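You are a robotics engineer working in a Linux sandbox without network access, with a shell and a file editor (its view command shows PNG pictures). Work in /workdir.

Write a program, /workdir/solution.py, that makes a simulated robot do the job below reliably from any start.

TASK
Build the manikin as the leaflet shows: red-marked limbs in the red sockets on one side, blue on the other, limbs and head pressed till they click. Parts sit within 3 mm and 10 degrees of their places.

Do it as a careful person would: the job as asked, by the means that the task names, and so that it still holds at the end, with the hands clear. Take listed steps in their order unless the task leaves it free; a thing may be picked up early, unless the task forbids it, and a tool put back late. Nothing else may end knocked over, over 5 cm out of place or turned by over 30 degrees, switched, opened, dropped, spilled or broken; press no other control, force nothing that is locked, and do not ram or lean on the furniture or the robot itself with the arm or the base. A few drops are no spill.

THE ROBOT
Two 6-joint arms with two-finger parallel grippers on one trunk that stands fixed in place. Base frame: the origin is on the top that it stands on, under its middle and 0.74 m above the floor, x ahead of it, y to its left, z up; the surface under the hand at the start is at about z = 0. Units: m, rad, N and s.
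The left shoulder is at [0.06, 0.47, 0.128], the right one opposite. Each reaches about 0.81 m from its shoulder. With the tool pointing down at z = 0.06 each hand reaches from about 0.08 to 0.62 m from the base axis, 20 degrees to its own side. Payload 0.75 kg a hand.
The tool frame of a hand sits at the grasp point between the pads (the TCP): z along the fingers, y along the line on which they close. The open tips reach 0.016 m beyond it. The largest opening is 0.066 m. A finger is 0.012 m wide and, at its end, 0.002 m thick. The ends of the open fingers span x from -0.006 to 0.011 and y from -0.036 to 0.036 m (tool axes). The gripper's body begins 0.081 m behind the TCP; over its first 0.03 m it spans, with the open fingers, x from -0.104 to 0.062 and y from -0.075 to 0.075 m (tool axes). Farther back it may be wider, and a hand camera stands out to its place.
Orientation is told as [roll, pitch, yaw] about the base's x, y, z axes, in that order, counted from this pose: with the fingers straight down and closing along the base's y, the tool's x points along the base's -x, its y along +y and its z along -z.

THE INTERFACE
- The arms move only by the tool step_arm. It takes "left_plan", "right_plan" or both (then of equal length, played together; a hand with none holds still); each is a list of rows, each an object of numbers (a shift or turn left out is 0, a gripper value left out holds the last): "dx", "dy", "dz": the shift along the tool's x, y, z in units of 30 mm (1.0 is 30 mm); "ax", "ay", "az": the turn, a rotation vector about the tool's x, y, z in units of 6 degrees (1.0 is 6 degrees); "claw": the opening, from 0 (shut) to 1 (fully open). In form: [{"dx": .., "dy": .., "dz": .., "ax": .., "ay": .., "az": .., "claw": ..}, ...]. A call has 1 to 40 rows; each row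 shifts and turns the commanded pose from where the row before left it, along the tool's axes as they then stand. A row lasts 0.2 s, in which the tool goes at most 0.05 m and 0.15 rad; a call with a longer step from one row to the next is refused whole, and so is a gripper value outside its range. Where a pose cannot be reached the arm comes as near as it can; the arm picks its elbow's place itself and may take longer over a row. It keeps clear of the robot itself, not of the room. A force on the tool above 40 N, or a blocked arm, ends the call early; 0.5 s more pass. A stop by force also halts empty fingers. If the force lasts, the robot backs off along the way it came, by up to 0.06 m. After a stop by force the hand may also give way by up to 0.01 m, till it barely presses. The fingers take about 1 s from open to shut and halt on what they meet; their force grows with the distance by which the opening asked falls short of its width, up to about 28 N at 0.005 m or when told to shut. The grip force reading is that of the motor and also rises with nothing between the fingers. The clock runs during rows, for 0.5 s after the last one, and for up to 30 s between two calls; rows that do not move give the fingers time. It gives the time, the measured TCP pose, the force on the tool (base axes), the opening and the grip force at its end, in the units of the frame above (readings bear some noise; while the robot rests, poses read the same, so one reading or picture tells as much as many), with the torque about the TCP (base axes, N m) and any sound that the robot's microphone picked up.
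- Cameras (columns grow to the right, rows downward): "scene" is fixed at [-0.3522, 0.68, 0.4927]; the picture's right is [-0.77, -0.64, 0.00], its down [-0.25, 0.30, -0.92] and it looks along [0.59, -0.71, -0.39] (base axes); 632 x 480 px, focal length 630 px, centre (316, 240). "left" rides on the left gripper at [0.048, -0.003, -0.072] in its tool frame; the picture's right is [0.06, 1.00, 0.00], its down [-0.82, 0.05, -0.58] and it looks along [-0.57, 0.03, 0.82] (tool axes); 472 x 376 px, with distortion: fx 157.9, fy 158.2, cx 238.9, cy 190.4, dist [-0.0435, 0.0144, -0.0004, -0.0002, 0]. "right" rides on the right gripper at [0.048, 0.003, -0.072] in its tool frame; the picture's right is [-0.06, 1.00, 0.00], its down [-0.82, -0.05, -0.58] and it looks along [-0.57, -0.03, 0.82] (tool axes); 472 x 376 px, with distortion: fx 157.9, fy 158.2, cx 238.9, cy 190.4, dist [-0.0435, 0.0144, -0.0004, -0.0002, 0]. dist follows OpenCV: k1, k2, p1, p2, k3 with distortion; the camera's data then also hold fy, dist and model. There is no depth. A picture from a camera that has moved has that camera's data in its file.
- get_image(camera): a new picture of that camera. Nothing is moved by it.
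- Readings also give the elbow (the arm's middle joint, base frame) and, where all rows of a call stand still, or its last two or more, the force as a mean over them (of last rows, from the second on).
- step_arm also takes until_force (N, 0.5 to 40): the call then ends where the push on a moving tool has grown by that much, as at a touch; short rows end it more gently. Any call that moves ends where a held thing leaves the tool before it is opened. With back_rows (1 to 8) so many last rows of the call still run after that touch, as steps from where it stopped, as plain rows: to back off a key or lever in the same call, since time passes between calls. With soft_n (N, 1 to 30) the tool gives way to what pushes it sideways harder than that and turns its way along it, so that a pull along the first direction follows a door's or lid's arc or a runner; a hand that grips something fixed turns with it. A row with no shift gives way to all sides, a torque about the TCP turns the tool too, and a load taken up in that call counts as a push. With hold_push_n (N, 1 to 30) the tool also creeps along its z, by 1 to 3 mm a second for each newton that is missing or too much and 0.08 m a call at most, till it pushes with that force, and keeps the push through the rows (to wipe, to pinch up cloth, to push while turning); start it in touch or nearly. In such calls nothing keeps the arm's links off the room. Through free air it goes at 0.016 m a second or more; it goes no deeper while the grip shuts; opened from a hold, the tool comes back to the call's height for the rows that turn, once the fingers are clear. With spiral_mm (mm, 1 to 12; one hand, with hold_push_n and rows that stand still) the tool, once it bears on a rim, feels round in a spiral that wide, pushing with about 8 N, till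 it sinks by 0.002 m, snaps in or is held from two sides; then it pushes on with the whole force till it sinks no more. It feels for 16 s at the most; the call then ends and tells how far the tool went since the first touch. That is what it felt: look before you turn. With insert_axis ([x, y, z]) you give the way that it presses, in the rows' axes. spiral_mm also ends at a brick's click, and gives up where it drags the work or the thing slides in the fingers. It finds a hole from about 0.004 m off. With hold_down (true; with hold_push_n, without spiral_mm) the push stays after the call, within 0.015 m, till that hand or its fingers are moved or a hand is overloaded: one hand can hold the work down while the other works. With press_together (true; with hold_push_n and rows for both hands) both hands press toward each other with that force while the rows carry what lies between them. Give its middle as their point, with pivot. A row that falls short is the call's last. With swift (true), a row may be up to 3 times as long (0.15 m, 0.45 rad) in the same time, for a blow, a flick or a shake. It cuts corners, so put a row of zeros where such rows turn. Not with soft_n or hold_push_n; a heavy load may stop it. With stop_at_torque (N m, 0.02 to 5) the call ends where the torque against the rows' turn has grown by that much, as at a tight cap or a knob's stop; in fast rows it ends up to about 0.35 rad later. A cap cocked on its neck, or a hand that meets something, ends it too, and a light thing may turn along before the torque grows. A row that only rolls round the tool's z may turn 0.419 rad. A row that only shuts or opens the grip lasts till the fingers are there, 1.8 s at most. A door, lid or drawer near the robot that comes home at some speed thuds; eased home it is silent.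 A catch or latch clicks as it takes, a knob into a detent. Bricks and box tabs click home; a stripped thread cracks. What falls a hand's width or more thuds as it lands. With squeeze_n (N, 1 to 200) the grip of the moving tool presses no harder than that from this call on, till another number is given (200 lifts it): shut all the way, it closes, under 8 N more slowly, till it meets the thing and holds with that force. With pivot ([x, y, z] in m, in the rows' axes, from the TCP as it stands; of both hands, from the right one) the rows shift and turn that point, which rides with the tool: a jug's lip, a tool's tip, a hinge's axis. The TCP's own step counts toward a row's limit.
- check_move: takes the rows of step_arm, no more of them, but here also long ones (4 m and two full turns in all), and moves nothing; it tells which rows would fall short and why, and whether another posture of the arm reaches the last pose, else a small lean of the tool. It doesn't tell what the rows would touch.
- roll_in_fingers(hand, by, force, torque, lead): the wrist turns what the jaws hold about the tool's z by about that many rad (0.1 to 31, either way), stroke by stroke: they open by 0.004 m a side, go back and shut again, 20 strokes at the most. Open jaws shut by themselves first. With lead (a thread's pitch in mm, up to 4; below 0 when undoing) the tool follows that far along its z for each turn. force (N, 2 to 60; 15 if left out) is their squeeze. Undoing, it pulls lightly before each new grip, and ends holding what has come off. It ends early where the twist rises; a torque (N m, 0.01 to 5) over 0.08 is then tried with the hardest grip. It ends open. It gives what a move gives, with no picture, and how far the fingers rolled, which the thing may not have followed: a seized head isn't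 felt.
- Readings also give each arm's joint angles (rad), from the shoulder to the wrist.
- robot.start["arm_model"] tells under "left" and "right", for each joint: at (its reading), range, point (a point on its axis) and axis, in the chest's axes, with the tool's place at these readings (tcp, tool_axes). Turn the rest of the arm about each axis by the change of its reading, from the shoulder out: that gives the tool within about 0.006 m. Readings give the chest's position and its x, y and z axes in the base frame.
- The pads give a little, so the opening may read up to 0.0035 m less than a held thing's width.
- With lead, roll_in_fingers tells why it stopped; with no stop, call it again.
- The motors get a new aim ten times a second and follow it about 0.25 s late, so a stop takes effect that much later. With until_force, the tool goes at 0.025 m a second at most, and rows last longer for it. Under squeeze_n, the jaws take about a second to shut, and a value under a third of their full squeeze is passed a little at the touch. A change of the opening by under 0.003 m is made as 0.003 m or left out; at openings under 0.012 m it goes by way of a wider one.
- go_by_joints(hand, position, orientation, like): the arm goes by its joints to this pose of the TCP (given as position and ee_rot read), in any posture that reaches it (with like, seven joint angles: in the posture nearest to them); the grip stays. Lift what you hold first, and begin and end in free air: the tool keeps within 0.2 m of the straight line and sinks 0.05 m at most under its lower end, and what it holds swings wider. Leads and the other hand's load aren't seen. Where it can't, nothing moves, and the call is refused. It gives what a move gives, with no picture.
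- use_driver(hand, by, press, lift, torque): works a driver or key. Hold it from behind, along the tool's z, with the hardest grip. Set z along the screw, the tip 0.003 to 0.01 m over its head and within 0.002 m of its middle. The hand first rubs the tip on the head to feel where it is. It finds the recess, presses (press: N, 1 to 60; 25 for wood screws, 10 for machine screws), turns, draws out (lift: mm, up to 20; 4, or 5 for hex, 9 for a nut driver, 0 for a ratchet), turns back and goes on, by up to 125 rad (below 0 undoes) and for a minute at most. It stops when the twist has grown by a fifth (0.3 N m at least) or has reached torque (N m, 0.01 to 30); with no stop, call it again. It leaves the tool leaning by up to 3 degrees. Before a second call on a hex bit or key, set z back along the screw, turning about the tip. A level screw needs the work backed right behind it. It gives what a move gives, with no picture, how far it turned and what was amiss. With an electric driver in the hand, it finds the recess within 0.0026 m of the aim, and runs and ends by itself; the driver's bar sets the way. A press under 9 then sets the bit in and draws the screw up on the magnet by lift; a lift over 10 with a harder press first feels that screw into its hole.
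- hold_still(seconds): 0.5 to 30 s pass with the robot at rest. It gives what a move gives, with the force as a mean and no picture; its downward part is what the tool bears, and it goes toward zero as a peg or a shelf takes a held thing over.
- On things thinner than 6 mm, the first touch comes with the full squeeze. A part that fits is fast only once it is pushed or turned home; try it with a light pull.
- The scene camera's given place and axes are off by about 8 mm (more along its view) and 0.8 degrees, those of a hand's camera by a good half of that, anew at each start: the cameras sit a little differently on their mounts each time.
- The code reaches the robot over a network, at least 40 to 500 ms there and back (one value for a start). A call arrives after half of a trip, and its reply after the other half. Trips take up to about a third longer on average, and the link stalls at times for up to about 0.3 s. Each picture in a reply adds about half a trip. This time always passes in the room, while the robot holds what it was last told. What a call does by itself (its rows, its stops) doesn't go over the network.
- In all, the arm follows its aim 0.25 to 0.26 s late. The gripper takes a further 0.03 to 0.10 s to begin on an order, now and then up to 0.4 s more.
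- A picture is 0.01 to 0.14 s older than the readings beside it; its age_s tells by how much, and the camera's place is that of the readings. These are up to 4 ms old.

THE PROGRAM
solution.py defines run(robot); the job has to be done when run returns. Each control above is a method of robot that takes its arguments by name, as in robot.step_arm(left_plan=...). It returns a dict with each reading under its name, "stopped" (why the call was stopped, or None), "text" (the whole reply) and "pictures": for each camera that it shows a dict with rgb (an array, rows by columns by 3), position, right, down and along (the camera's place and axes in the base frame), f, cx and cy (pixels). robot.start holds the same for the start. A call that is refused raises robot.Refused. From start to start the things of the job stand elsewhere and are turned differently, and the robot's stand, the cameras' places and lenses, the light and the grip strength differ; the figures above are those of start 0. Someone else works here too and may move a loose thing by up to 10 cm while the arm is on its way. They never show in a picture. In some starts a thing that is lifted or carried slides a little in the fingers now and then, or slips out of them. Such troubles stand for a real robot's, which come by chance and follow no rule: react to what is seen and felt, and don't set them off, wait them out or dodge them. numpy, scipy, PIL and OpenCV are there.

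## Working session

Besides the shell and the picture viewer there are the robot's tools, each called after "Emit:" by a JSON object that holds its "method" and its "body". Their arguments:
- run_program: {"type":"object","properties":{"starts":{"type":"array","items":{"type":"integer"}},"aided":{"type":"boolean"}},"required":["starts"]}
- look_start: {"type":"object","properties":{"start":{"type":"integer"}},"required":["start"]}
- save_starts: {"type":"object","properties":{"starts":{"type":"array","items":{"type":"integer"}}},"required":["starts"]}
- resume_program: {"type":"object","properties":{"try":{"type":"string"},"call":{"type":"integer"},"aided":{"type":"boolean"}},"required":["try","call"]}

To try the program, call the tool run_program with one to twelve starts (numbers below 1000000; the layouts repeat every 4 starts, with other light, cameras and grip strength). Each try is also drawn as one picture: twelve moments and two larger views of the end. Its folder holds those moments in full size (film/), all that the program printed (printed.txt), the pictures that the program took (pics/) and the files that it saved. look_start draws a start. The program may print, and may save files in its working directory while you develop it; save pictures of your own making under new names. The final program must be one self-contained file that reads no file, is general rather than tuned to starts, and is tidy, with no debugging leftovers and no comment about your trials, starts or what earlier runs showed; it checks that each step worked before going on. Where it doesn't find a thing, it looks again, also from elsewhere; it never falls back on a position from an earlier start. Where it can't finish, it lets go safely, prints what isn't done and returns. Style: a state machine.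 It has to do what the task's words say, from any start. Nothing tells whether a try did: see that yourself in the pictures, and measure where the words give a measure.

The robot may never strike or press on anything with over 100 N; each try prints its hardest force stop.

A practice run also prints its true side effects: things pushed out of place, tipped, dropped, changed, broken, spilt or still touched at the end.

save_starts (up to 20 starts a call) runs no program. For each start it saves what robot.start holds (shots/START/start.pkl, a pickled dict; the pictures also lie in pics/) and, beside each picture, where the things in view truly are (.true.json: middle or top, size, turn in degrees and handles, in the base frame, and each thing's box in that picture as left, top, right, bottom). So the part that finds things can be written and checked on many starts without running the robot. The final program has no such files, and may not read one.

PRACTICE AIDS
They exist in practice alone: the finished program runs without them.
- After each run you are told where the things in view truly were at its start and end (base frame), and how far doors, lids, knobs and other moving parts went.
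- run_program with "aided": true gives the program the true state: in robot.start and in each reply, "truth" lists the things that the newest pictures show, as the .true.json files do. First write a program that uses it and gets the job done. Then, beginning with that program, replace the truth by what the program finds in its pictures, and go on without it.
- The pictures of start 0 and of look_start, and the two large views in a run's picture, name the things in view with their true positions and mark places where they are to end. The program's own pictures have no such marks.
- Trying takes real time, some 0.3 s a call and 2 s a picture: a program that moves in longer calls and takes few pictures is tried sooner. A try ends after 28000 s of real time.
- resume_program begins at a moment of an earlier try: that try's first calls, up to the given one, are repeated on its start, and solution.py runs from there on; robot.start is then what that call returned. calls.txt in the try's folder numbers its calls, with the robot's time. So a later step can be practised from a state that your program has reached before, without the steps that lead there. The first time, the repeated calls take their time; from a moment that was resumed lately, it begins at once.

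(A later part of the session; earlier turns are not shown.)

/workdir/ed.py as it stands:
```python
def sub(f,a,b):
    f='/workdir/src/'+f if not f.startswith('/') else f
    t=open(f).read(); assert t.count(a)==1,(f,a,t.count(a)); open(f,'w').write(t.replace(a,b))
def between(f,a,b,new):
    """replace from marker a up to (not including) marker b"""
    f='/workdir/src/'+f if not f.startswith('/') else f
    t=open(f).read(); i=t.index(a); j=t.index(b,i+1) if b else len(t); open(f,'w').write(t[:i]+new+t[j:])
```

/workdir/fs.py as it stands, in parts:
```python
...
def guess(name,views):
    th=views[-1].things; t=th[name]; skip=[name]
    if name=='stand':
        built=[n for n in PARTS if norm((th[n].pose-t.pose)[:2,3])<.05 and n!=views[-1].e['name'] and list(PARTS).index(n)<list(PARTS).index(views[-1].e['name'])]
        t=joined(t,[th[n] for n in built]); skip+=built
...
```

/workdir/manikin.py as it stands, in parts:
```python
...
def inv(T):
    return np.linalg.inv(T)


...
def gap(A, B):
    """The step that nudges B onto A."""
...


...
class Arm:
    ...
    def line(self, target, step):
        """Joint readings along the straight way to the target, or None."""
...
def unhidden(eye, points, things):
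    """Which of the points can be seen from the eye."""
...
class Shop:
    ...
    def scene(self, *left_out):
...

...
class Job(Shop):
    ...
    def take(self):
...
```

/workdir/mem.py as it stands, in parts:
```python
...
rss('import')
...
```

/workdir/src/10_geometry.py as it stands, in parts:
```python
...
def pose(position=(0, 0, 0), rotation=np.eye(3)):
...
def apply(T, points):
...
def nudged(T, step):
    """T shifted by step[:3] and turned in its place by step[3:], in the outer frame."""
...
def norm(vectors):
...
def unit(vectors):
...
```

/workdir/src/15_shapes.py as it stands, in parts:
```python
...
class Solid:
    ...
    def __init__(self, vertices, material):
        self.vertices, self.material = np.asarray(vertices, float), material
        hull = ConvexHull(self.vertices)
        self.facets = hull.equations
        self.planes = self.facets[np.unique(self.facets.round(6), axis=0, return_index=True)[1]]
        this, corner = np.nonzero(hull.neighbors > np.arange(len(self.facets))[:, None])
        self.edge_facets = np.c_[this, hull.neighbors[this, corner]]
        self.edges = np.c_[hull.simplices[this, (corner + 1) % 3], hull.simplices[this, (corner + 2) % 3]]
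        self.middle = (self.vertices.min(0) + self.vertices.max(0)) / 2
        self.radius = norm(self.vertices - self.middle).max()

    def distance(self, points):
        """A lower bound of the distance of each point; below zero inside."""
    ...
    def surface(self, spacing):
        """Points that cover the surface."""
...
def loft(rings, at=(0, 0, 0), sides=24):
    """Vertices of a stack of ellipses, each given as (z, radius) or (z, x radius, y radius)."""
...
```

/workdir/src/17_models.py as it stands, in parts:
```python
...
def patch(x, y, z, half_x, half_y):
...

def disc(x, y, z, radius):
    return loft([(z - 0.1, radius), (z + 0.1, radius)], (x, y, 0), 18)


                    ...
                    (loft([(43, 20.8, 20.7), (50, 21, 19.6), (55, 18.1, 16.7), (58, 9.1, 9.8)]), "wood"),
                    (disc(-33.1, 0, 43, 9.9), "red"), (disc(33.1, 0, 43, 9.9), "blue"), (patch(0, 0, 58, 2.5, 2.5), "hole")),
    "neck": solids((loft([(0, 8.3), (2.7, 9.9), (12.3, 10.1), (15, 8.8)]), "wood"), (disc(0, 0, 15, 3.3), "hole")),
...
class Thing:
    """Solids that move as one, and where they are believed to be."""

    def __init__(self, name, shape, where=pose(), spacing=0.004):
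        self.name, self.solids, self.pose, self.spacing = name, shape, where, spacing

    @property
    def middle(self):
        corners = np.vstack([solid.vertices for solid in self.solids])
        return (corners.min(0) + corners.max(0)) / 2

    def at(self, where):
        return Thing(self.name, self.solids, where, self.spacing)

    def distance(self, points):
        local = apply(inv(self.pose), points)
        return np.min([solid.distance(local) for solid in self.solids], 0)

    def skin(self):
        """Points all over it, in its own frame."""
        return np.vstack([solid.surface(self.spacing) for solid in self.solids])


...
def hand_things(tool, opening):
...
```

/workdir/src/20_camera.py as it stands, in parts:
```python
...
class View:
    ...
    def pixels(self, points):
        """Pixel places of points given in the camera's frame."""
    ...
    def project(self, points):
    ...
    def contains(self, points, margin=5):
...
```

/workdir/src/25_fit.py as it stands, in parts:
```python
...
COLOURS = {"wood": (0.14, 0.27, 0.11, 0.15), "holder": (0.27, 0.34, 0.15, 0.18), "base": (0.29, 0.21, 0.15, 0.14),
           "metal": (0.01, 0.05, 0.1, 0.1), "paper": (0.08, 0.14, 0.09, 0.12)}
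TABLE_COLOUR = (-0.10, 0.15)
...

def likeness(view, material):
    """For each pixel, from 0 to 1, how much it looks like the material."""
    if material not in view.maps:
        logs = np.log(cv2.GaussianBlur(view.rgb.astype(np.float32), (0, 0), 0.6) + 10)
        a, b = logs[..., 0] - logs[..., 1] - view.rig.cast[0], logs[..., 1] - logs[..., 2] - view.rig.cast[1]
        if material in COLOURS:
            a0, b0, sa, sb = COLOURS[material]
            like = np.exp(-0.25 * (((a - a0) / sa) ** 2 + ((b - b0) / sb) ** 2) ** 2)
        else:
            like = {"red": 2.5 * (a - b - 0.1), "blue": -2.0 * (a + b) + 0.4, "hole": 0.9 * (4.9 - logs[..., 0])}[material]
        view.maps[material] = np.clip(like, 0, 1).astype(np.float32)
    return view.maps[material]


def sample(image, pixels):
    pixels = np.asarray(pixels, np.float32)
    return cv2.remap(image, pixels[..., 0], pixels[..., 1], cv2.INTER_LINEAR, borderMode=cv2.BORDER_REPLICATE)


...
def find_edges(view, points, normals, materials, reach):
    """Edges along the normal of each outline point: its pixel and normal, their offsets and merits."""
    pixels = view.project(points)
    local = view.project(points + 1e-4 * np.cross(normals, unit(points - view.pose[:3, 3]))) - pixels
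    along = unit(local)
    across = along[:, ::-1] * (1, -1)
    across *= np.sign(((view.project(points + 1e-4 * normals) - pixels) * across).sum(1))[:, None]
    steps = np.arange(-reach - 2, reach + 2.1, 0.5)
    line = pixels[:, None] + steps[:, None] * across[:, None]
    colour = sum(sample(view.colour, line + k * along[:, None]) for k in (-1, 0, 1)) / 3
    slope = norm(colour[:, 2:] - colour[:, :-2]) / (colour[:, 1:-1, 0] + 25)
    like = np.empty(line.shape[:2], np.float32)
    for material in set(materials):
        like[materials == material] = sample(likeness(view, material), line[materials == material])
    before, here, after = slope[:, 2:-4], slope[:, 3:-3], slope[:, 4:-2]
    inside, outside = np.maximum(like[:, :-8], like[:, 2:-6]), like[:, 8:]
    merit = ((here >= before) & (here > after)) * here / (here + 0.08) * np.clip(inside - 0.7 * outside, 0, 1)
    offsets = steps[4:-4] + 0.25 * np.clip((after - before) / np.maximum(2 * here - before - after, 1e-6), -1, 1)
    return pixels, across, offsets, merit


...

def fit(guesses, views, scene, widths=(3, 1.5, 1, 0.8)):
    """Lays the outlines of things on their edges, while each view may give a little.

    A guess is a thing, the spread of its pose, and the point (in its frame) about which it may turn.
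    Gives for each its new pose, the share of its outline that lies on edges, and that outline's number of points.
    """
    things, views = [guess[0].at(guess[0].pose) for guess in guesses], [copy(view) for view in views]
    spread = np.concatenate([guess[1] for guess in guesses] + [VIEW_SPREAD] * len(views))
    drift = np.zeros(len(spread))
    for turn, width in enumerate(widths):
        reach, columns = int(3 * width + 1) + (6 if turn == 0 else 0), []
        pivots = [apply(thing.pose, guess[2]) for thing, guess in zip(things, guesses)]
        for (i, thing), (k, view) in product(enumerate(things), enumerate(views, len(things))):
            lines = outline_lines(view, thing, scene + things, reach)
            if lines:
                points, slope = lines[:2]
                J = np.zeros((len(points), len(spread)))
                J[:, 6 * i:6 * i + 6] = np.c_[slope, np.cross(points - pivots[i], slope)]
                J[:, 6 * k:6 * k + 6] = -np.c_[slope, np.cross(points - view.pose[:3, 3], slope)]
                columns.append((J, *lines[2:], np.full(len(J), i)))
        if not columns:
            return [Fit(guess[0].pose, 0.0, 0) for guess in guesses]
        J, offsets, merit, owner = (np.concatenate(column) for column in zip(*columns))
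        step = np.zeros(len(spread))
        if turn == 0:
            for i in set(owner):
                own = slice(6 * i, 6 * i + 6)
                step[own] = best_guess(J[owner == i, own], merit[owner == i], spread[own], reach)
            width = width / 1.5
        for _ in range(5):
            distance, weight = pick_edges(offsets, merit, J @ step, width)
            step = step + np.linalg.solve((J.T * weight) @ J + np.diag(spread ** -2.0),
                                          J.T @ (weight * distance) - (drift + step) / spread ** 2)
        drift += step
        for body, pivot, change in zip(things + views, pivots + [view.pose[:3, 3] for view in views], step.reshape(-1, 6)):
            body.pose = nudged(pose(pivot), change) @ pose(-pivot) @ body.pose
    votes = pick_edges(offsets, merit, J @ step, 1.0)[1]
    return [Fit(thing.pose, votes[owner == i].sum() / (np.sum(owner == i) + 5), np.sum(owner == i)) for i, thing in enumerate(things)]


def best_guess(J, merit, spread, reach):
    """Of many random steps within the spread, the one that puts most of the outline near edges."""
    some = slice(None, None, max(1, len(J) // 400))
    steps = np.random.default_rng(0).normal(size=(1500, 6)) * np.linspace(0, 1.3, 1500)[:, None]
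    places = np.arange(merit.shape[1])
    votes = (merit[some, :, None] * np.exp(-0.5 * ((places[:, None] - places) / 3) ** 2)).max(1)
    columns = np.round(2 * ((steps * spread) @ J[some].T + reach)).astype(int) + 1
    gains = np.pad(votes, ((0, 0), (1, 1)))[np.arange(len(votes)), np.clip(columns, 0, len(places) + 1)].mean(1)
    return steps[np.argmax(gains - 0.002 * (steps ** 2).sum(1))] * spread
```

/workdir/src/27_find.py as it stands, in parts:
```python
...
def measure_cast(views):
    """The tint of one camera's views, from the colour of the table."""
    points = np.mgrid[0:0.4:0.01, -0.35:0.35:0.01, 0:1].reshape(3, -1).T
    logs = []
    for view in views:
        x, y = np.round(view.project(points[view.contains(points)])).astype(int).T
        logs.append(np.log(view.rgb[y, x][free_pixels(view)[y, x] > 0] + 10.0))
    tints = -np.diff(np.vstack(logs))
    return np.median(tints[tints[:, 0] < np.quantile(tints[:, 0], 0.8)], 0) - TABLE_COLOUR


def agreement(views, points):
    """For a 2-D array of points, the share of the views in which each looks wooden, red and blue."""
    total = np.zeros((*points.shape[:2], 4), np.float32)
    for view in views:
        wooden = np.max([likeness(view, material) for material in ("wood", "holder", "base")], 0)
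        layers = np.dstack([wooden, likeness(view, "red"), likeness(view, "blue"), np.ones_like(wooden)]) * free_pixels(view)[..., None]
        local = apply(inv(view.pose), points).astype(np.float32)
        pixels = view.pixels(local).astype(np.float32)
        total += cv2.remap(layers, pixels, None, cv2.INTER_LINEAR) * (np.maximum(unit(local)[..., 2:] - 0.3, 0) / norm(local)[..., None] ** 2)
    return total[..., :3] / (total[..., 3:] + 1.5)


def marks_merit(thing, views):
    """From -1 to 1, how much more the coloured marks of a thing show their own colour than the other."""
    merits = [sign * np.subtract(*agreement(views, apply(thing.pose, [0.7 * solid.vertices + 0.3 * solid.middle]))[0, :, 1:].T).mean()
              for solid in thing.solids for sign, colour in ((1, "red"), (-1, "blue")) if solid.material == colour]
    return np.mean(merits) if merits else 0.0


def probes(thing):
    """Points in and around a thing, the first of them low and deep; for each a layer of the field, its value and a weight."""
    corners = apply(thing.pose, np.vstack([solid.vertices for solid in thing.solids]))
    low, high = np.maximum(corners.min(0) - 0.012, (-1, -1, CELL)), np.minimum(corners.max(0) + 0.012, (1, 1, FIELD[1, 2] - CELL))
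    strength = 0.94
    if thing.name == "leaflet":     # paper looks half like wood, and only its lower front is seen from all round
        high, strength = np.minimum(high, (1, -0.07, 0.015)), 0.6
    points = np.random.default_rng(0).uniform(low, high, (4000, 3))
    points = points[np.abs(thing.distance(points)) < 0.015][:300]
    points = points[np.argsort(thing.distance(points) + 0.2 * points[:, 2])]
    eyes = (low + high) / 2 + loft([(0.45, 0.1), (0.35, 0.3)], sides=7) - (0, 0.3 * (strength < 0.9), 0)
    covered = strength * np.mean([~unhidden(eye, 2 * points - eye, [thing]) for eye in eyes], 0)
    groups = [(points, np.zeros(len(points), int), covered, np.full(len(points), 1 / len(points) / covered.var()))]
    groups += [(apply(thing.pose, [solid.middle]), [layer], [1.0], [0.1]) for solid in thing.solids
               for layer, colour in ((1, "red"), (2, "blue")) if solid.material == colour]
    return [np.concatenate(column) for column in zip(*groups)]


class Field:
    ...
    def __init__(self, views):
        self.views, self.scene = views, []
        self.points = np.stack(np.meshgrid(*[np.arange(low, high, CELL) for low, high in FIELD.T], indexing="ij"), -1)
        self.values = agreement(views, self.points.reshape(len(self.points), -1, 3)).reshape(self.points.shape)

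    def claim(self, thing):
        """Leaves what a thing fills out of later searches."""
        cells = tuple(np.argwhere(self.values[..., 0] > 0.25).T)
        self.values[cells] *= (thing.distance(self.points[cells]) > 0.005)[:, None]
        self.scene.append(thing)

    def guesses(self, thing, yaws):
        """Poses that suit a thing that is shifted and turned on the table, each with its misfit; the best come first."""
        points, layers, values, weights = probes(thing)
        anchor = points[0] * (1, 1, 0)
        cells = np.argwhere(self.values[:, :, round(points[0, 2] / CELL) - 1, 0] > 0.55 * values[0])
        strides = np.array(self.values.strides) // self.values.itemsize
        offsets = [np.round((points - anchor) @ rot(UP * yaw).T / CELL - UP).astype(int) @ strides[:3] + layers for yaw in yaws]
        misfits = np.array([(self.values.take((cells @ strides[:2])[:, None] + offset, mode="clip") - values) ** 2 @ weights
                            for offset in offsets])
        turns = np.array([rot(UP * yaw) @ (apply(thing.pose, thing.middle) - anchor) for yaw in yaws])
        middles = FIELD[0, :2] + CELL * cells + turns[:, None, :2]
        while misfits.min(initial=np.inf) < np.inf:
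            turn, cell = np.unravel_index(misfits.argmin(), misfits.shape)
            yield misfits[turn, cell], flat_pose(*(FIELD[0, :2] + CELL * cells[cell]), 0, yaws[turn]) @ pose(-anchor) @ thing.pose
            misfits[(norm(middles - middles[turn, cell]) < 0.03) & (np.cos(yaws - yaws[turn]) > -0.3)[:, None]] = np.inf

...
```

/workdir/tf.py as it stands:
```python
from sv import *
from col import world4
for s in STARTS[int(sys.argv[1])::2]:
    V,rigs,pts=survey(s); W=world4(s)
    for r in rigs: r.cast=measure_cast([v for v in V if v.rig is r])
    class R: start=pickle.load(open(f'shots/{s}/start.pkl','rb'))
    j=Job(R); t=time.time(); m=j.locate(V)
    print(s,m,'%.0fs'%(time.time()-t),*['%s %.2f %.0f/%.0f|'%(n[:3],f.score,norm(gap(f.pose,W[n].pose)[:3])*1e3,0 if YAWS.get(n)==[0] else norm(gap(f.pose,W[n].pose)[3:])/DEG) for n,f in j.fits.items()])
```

```bash
cd /workdir && export OMP_NUM_THREADS=1 && cp -r src src_020 && python - <<'E'
from ed import *
sub('15_shapes.py',"        self.facets = hull.equations\n","        self.facets, self.volume = hull.equations, hull.volume\n")
sub('17_models.py','''def disc(x, y, z, radius):
    return loft([(z - 0.1, radius), (z + 0.1, radius)], (x, y, 0), 18)''','''def disc(x, y, z, *radii):
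    return loft([(z - 0.1, *radii), (z + 0.1, *radii)], (x, y, 0), 18)''')
sub('17_models.py','''(disc(-33.1, 0, 43, 9.9), "red"), (disc(33.1, 0, 43, 9.9), "blue"), (patch(0, 0, 58, 2.5, 2.5), "hole")),''',
'''(disc(-33.1, 0, 43, 8.8, 11), "red"), (disc(33.1, 0, 43, 8.8, 11), "blue"), (patch(0, 0, 58, 2.5, 2.5), "hole"),
                    (patch(-33.1, 0, 43, 3.3, 4.4), "hole"), (patch(33.1, 0, 43, 3.3, 4.4), "hole")),''')
between('25_fit.py','def likeness(','def sample(','''def tints(view):
    """For each pixel its red value, and its log(red / green) and log(green / blue) without the camera's cast."""
    rgb = cv2.GaussianBlur(view.rgb.astype(np.float32), (0, 0), 0.6)
    return rgb[..., 0], *np.moveaxis(-np.diff(np.log(rgb + 10)) - view.rig.cast.astype(np.float32), -1, 0)


def likeness(view, material):
    """For each pixel, from 0 to 1, how much it looks like the material."""
    if material not in view.maps:
        red, a, b = tints(view)
        if material in COLOURS:
            a0, b0, sa, sb = COLOURS[material]
            rich = np.clip(np.minimum((330 - red) / 200, red / 60), 0.3, 1)       # colours pale in glare and in the dark
            like = np.exp(-0.25 * ((((a - rich * a0) / sa) ** 2 + ((b - rich * b0) / sb) ** 2) / (0.3 + 0.7 * rich) ** 2) ** 2)
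        else:
            like = {"red": 2.5 * (a - b - 0.1), "blue": 0.4 - 2 * (a + b), "hole": 0.9 * (4.9 - np.log(red + 10)),
                    "table": (a < -0.04) & (b > 0.04) & (red > 35)}[material]
        view.maps[material] = np.clip(like, 0, 1).astype(np.float32)
    return view.maps[material]


''')
between('25_fit.py','    colour = sum(sample(view.colour','    offsets = steps[4:-4]','''    strips = [sample(view.colour, line + k * along[:, None]) for k in (-1, 0, 1)]
    colour = sum(strips) / 3
    slope = norm(colour[:, 2:] - colour[:, :-2]) / (colour[:, 1:-1, 0] + 25)
    skew = (norm(strips[2] - strips[0]) / (colour[..., 0] + 25))[:, 4:-4]
    like = np.empty(line.shape[:2], np.float32)
    for material in set(materials):
        like[materials == material] = sample(likeness(view, material), line[materials == material])
    before, here, after = slope[:, 2:-4], slope[:, 3:-3], slope[:, 4:-2]
    inside, outside = np.maximum(like[:, :-8], like[:, 2:-6]), like[:, 8:]
    merit = ((here >= before) & (here > after)) * here / (here + 0.08) * np.clip(inside - 0.7 * outside, 0, 1)
    merit /= 1 + (1.5 * skew / (here + 1e-6)) ** 2
    merit *= 0.6 / (merit.max(1, keepdims=True) + 0.1)      # a faint edge counts if it has no rival
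''')
sub('25_fit.py','def fit(guesses, views, scene, widths=(3, 1.5, 1, 0.8)):','def fit(guesses, views, scene, widths=(3, 1.5, 1, 0.8), focus=None):')
sub('25_fit.py','about which it may turn.\n','about which it may turn.\n    The outline near the focus counts most.\n')
sub('25_fit.py','reach, columns = int(3 * width + 1) + (6 if turn == 0 else 0), []','reach, columns = int(3 * width + 7) if turn == 0 else 6, []')
sub('25_fit.py','''                columns.append((J, *lines[2:], np.full(len(J), i)))''','''                stress = np.ones(len(J)) if focus is None else 0.5 + 3 * np.exp(-(norm(points - focus) / 0.016) ** 2)
                columns.append((J, *lines[2:], stress, np.full(len(J), i)))''')
sub('25_fit.py','J, offsets, merit, owner = (','J, offsets, merit, stress, owner = (')
sub('25_fit.py','''J @ step, width)
            step = step''','''J @ step, width)
            weight = weight * stress
            step = step''')
sub('25_fit.py','def best_guess(','''def search(guess, views, scene, wide):
    """Fits one thing from many first poses within a wide spread, and gives the best fit."""
    thing, spread, pivot = guess
    pivot, fits = pose(apply(thing.pose, pivot)), []
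    for step in [np.zeros(6)] + [sign * 1.3 * axis for axis in np.diag(wide)[wide > spread] for sign in (1, -1)]:
        start = thing.at(nudged(pivot, step) @ inv(pivot) @ thing.pose)
        fits.append(fit([(start, *guess[1:])], views, scene, (3, 2, 1))[0])
    return max(fits, key=lambda found: found.score - 0.004 * np.sum((gap(found.pose @ inv(thing.pose) @ pivot, pivot) / wide) ** 2))


def best_guess(''')
sub('27_find.py','''    tints = -np.diff(np.vstack(logs))
    return np.median(tints[tints[:, 0] < np.quantile(tints[:, 0], 0.8)], 0) - TABLE_COLOUR''','''    colours = -np.diff(np.vstack(logs))
    return np.median(colours[colours[:, 0] < np.quantile(colours[:, 0], 0.8)], 0) - TABLE_COLOUR


def has_moved(thing, view, scene):
    """Whether the table shows where the foot of a thing should be."""
    solid = max(thing.solids, key=lambda solid: solid.volume)
    points = solid.surface(0.004)
    points = points[apply(thing.pose, points)[:, 2] < 0.025]
    points = points[::1 + len(points) // 300]
    outward = unit((points @ solid.planes[:, :3].T + solid.planes[:, 3] > -0.001) @ solid.planes[:, :3])
    points = apply(thing.pose, points - 0.005 * outward)
    points = points[view.contains(points) & (norm(points - view.pose[:3, 3]) < 0.6)]
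    points = points[unhidden(view.pose[:3, 3], points, scene + hand_things(view.tool, view.opening) + view.other_arm)]
    return len(points) > 30 and sample(likeness(view, "table"), view.project(points)[None]).mean() > 0.06''')
between('27_find.py','        local = apply(inv(view.pose), points).astype','    return total[..., :3]','''        for rows in (slice(first, first + 16) for first in range(0, len(points), 16)):
            local = apply(inv(view.pose), points[rows]).astype(np.float32)
            weights = np.maximum(unit(local)[..., 2:] - 0.3, 0) / norm(local)[..., None] ** 2
            total[rows] += cv2.remap(layers, view.pixels(local).astype(np.float32), None, cv2.INTER_LINEAR) * weights
''')
sub('27_find.py','0.7 * solid.vertices + 0.3 * solid.middle','0.8 * solid.vertices + 0.2 * solid.middle')
sub('27_find.py','''indexing="ij"), -1)''','''indexing="ij"), -1, dtype=np.float32)''')
between('27_find.py','        cells = tuple(np.argwhere(self.values[..., 0] > 0.25).T)','        self.scene.append','''        for points, values in zip(self.points, self.values):
            cells = (values[..., 0] > 0.25) & (norm(points - apply(thing.pose, thing.middle)) < thing.radius + 0.01)
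            if cells.any():
                values[cells] *= (thing.distance(points[cells]) > 0.005)[:, None]
''')
between('27_find.py','        misfits = np.array([(self.values.take(','        turns = np.array','''        misfits = np.array([np.concatenate([(self.values.take(some[:, None] + offset, mode="clip") - values) ** 2 @ weights
                                            for some in np.array_split(cells @ strides[:2], 20)]) for offset in offsets])
''')
between('17_models.py','    @property\n    def middle','    def at(','''    @property
    def corners(self):
        return np.vstack([solid.vertices for solid in self.solids])

    @property
    def middle(self):
        return (self.corners.min(0) + self.corners.max(0)) / 2

    @property
    def radius(self):
        return norm(self.corners - self.middle).max()

''')
sub('27_find.py','corners = apply(thing.pose, np.vstack([solid.vertices for solid in thing.solids]))','corners = apply(thing.pose, thing.corners)')
E
python build.py; python mem.py; (python tf.py 0 & python tf.py 1; wait)
```

```text
import peak 84 MB now 84
load peak 158 MB now 156
cal 4s peak 205 MB now 183
field 4s peak 332 MB now 315
locate 11s peak 354 MB now 354
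6 ['leaflet'] 12s lea 0.08 431/6| sta 0.43 1/0| red 0.40 2/0| blu 0.36 2/0| che 0.35 1/0| pel 0.44 2/1| wai 0.47 1/0| hea 0.47 1/0| nec 0.41 1/0|
1 ['leaflet'] 12s lea 0.11 268/3| sta 0.40 1/1| red 0.38 3/0| blu 0.35 2/0| che 0.30 3/0| pel 0.45 1/1| wai 0.45 2/0| hea 0.47 2/0| nec 0.39 1/0|
12 [] 11s lea 0.41 3/0| sta 0.44 2/0| red 0.39 3/0| blu 0.35 2/0| che 0.31 2/1| pel 0.44 1/1| wai 0.45 1/0| hea 0.47 2/0| nec 0.37 2/0|
9 [] 12s lea 0.41 3/1| sta 0.42 1/0| red 0.40 3/0| blu 0.37 3/0| che 0.32 1/0| pel 0.47 1/0| wai 0.47 1/0| hea 0.49 2/0| nec 0.39 1/0|
11 [] 11s lea 0.39 4/0| sta 0.43 4/0| red 0.41 3/1| blu 0.39 4/0| che 0.33 2/0| pel 0.46 4/2| wai 0.49 3/0| hea 0.45 4/0| nec 0.41 3/0|
2 [] 12s lea 0.40 3/0| sta 0.43 2/0| red 0.38 2/0| blu 0.40 3/0| che 0.33 2/0| pel 0.47 2/1| wai 0.48 2/0| hea 0.48 2/0| nec 0.43 2/0|
0 [] 11s lea 0.43 2/0| sta 0.46 1/0| red 0.42 2/0| blu 0.37 1/0| che 0.38 1/0| pel 0.45 0/1| wai 0.43 0/0| hea 0.46 1/0| nec 0.36 1/0|
15 [] 12s lea 0.39 3/0| sta 0.40 3/0| red 0.35 2/1| blu 0.39 4/0| che 0.25 2/1| pel 0.45 4/2| wai 0.44 3/0| hea 0.45 5/0| nec 0.36 3/0|
7 [] 12s lea 0.39 4/0| sta 0.42 3/0| red 0.39 2/1| blu 0.32 4/0| che 0.32 2/0| pel 0.45 4/1| wai 0.47 3/0| hea 0.43 5/0| nec 0.36 4/0|
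10 ['leaflet'] 13s lea 0.16 273/2| sta 0.41 1/0| red 0.36 2/0| blu 0.37 2/0| che 0.27 1/0| pel 0.43 2/1| wai 0.44 1/0| hea 0.46 1/0| nec 0.39 1/0|
```

```bash
cd /workdir && ls && wc -l src/*.py && cat build.py && cat ed.py
```

```text
__pycache__
ba.py
build.py
cal2.pkl
cal6.pkl
ck.py
col.py
cw.pkl
cw.py
design.py
dev.py
dj.py
dv.py
ed.py
ex.py
ex1.py
ex2.pkl
ex2.py
ex3.py
ex3l.pkl
ex3r.pkl
ex4.pkl
ex4.py
fake.py
fitm.py
fitshape.py
fr.py
fr2.py
fs.py
fs2.py
gm.py
gp.py
gs.py
kin.py
manikin.py
mem.py
mod.py
ov.py
pics
pr.py
probe.pkl
runs
sag.py
shape.pkl
shape2.pkl
shots
shp.py
solution.py
src
src_020
start0
sv.py
t1.py
t2.py
tcal.py
tf.py
v
vo.py
  160 src/10_geometry.py
   84 src/15_shapes.py
  133 src/17_models.py
  241 src/20_camera.py
  175 src/25_fit.py
  127 src/27_find.py
  125 src/30_arm.py
   96 src/35_plan.py
   99 src/40_grasp.py
   41 src/45_look.py
  143 src/50_shop.py
  188 src/70_job.py
 1612 total
import glob,sys
txt=''.join(open(f).read() for f in sorted(glob.glob('/workdir/src/*.py')))
open('/workdir/manikin.py','w').write(txt)
if len(sys.argv)>1: open('/workdir/solution.py','w').write(txt)
def sub(f,a,b):
    f='/workdir/src/'+f if not f.startswith('/') else f
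    t=open(f).read(); assert t.count(a)==1,(f,a,t.count(a)); open(f,'w').write(t.replace(a,b))
def between(f,a,b,new):
    """replace from marker a up to (not including) marker b"""
    f='/workdir/src/'+f if not f.startswith('/') else f
    t=open(f).read(); i=t.index(a); j=t.index(b,i+1) if b else len(t); open(f,'w').write(t[:i]+new+t[j:])
```

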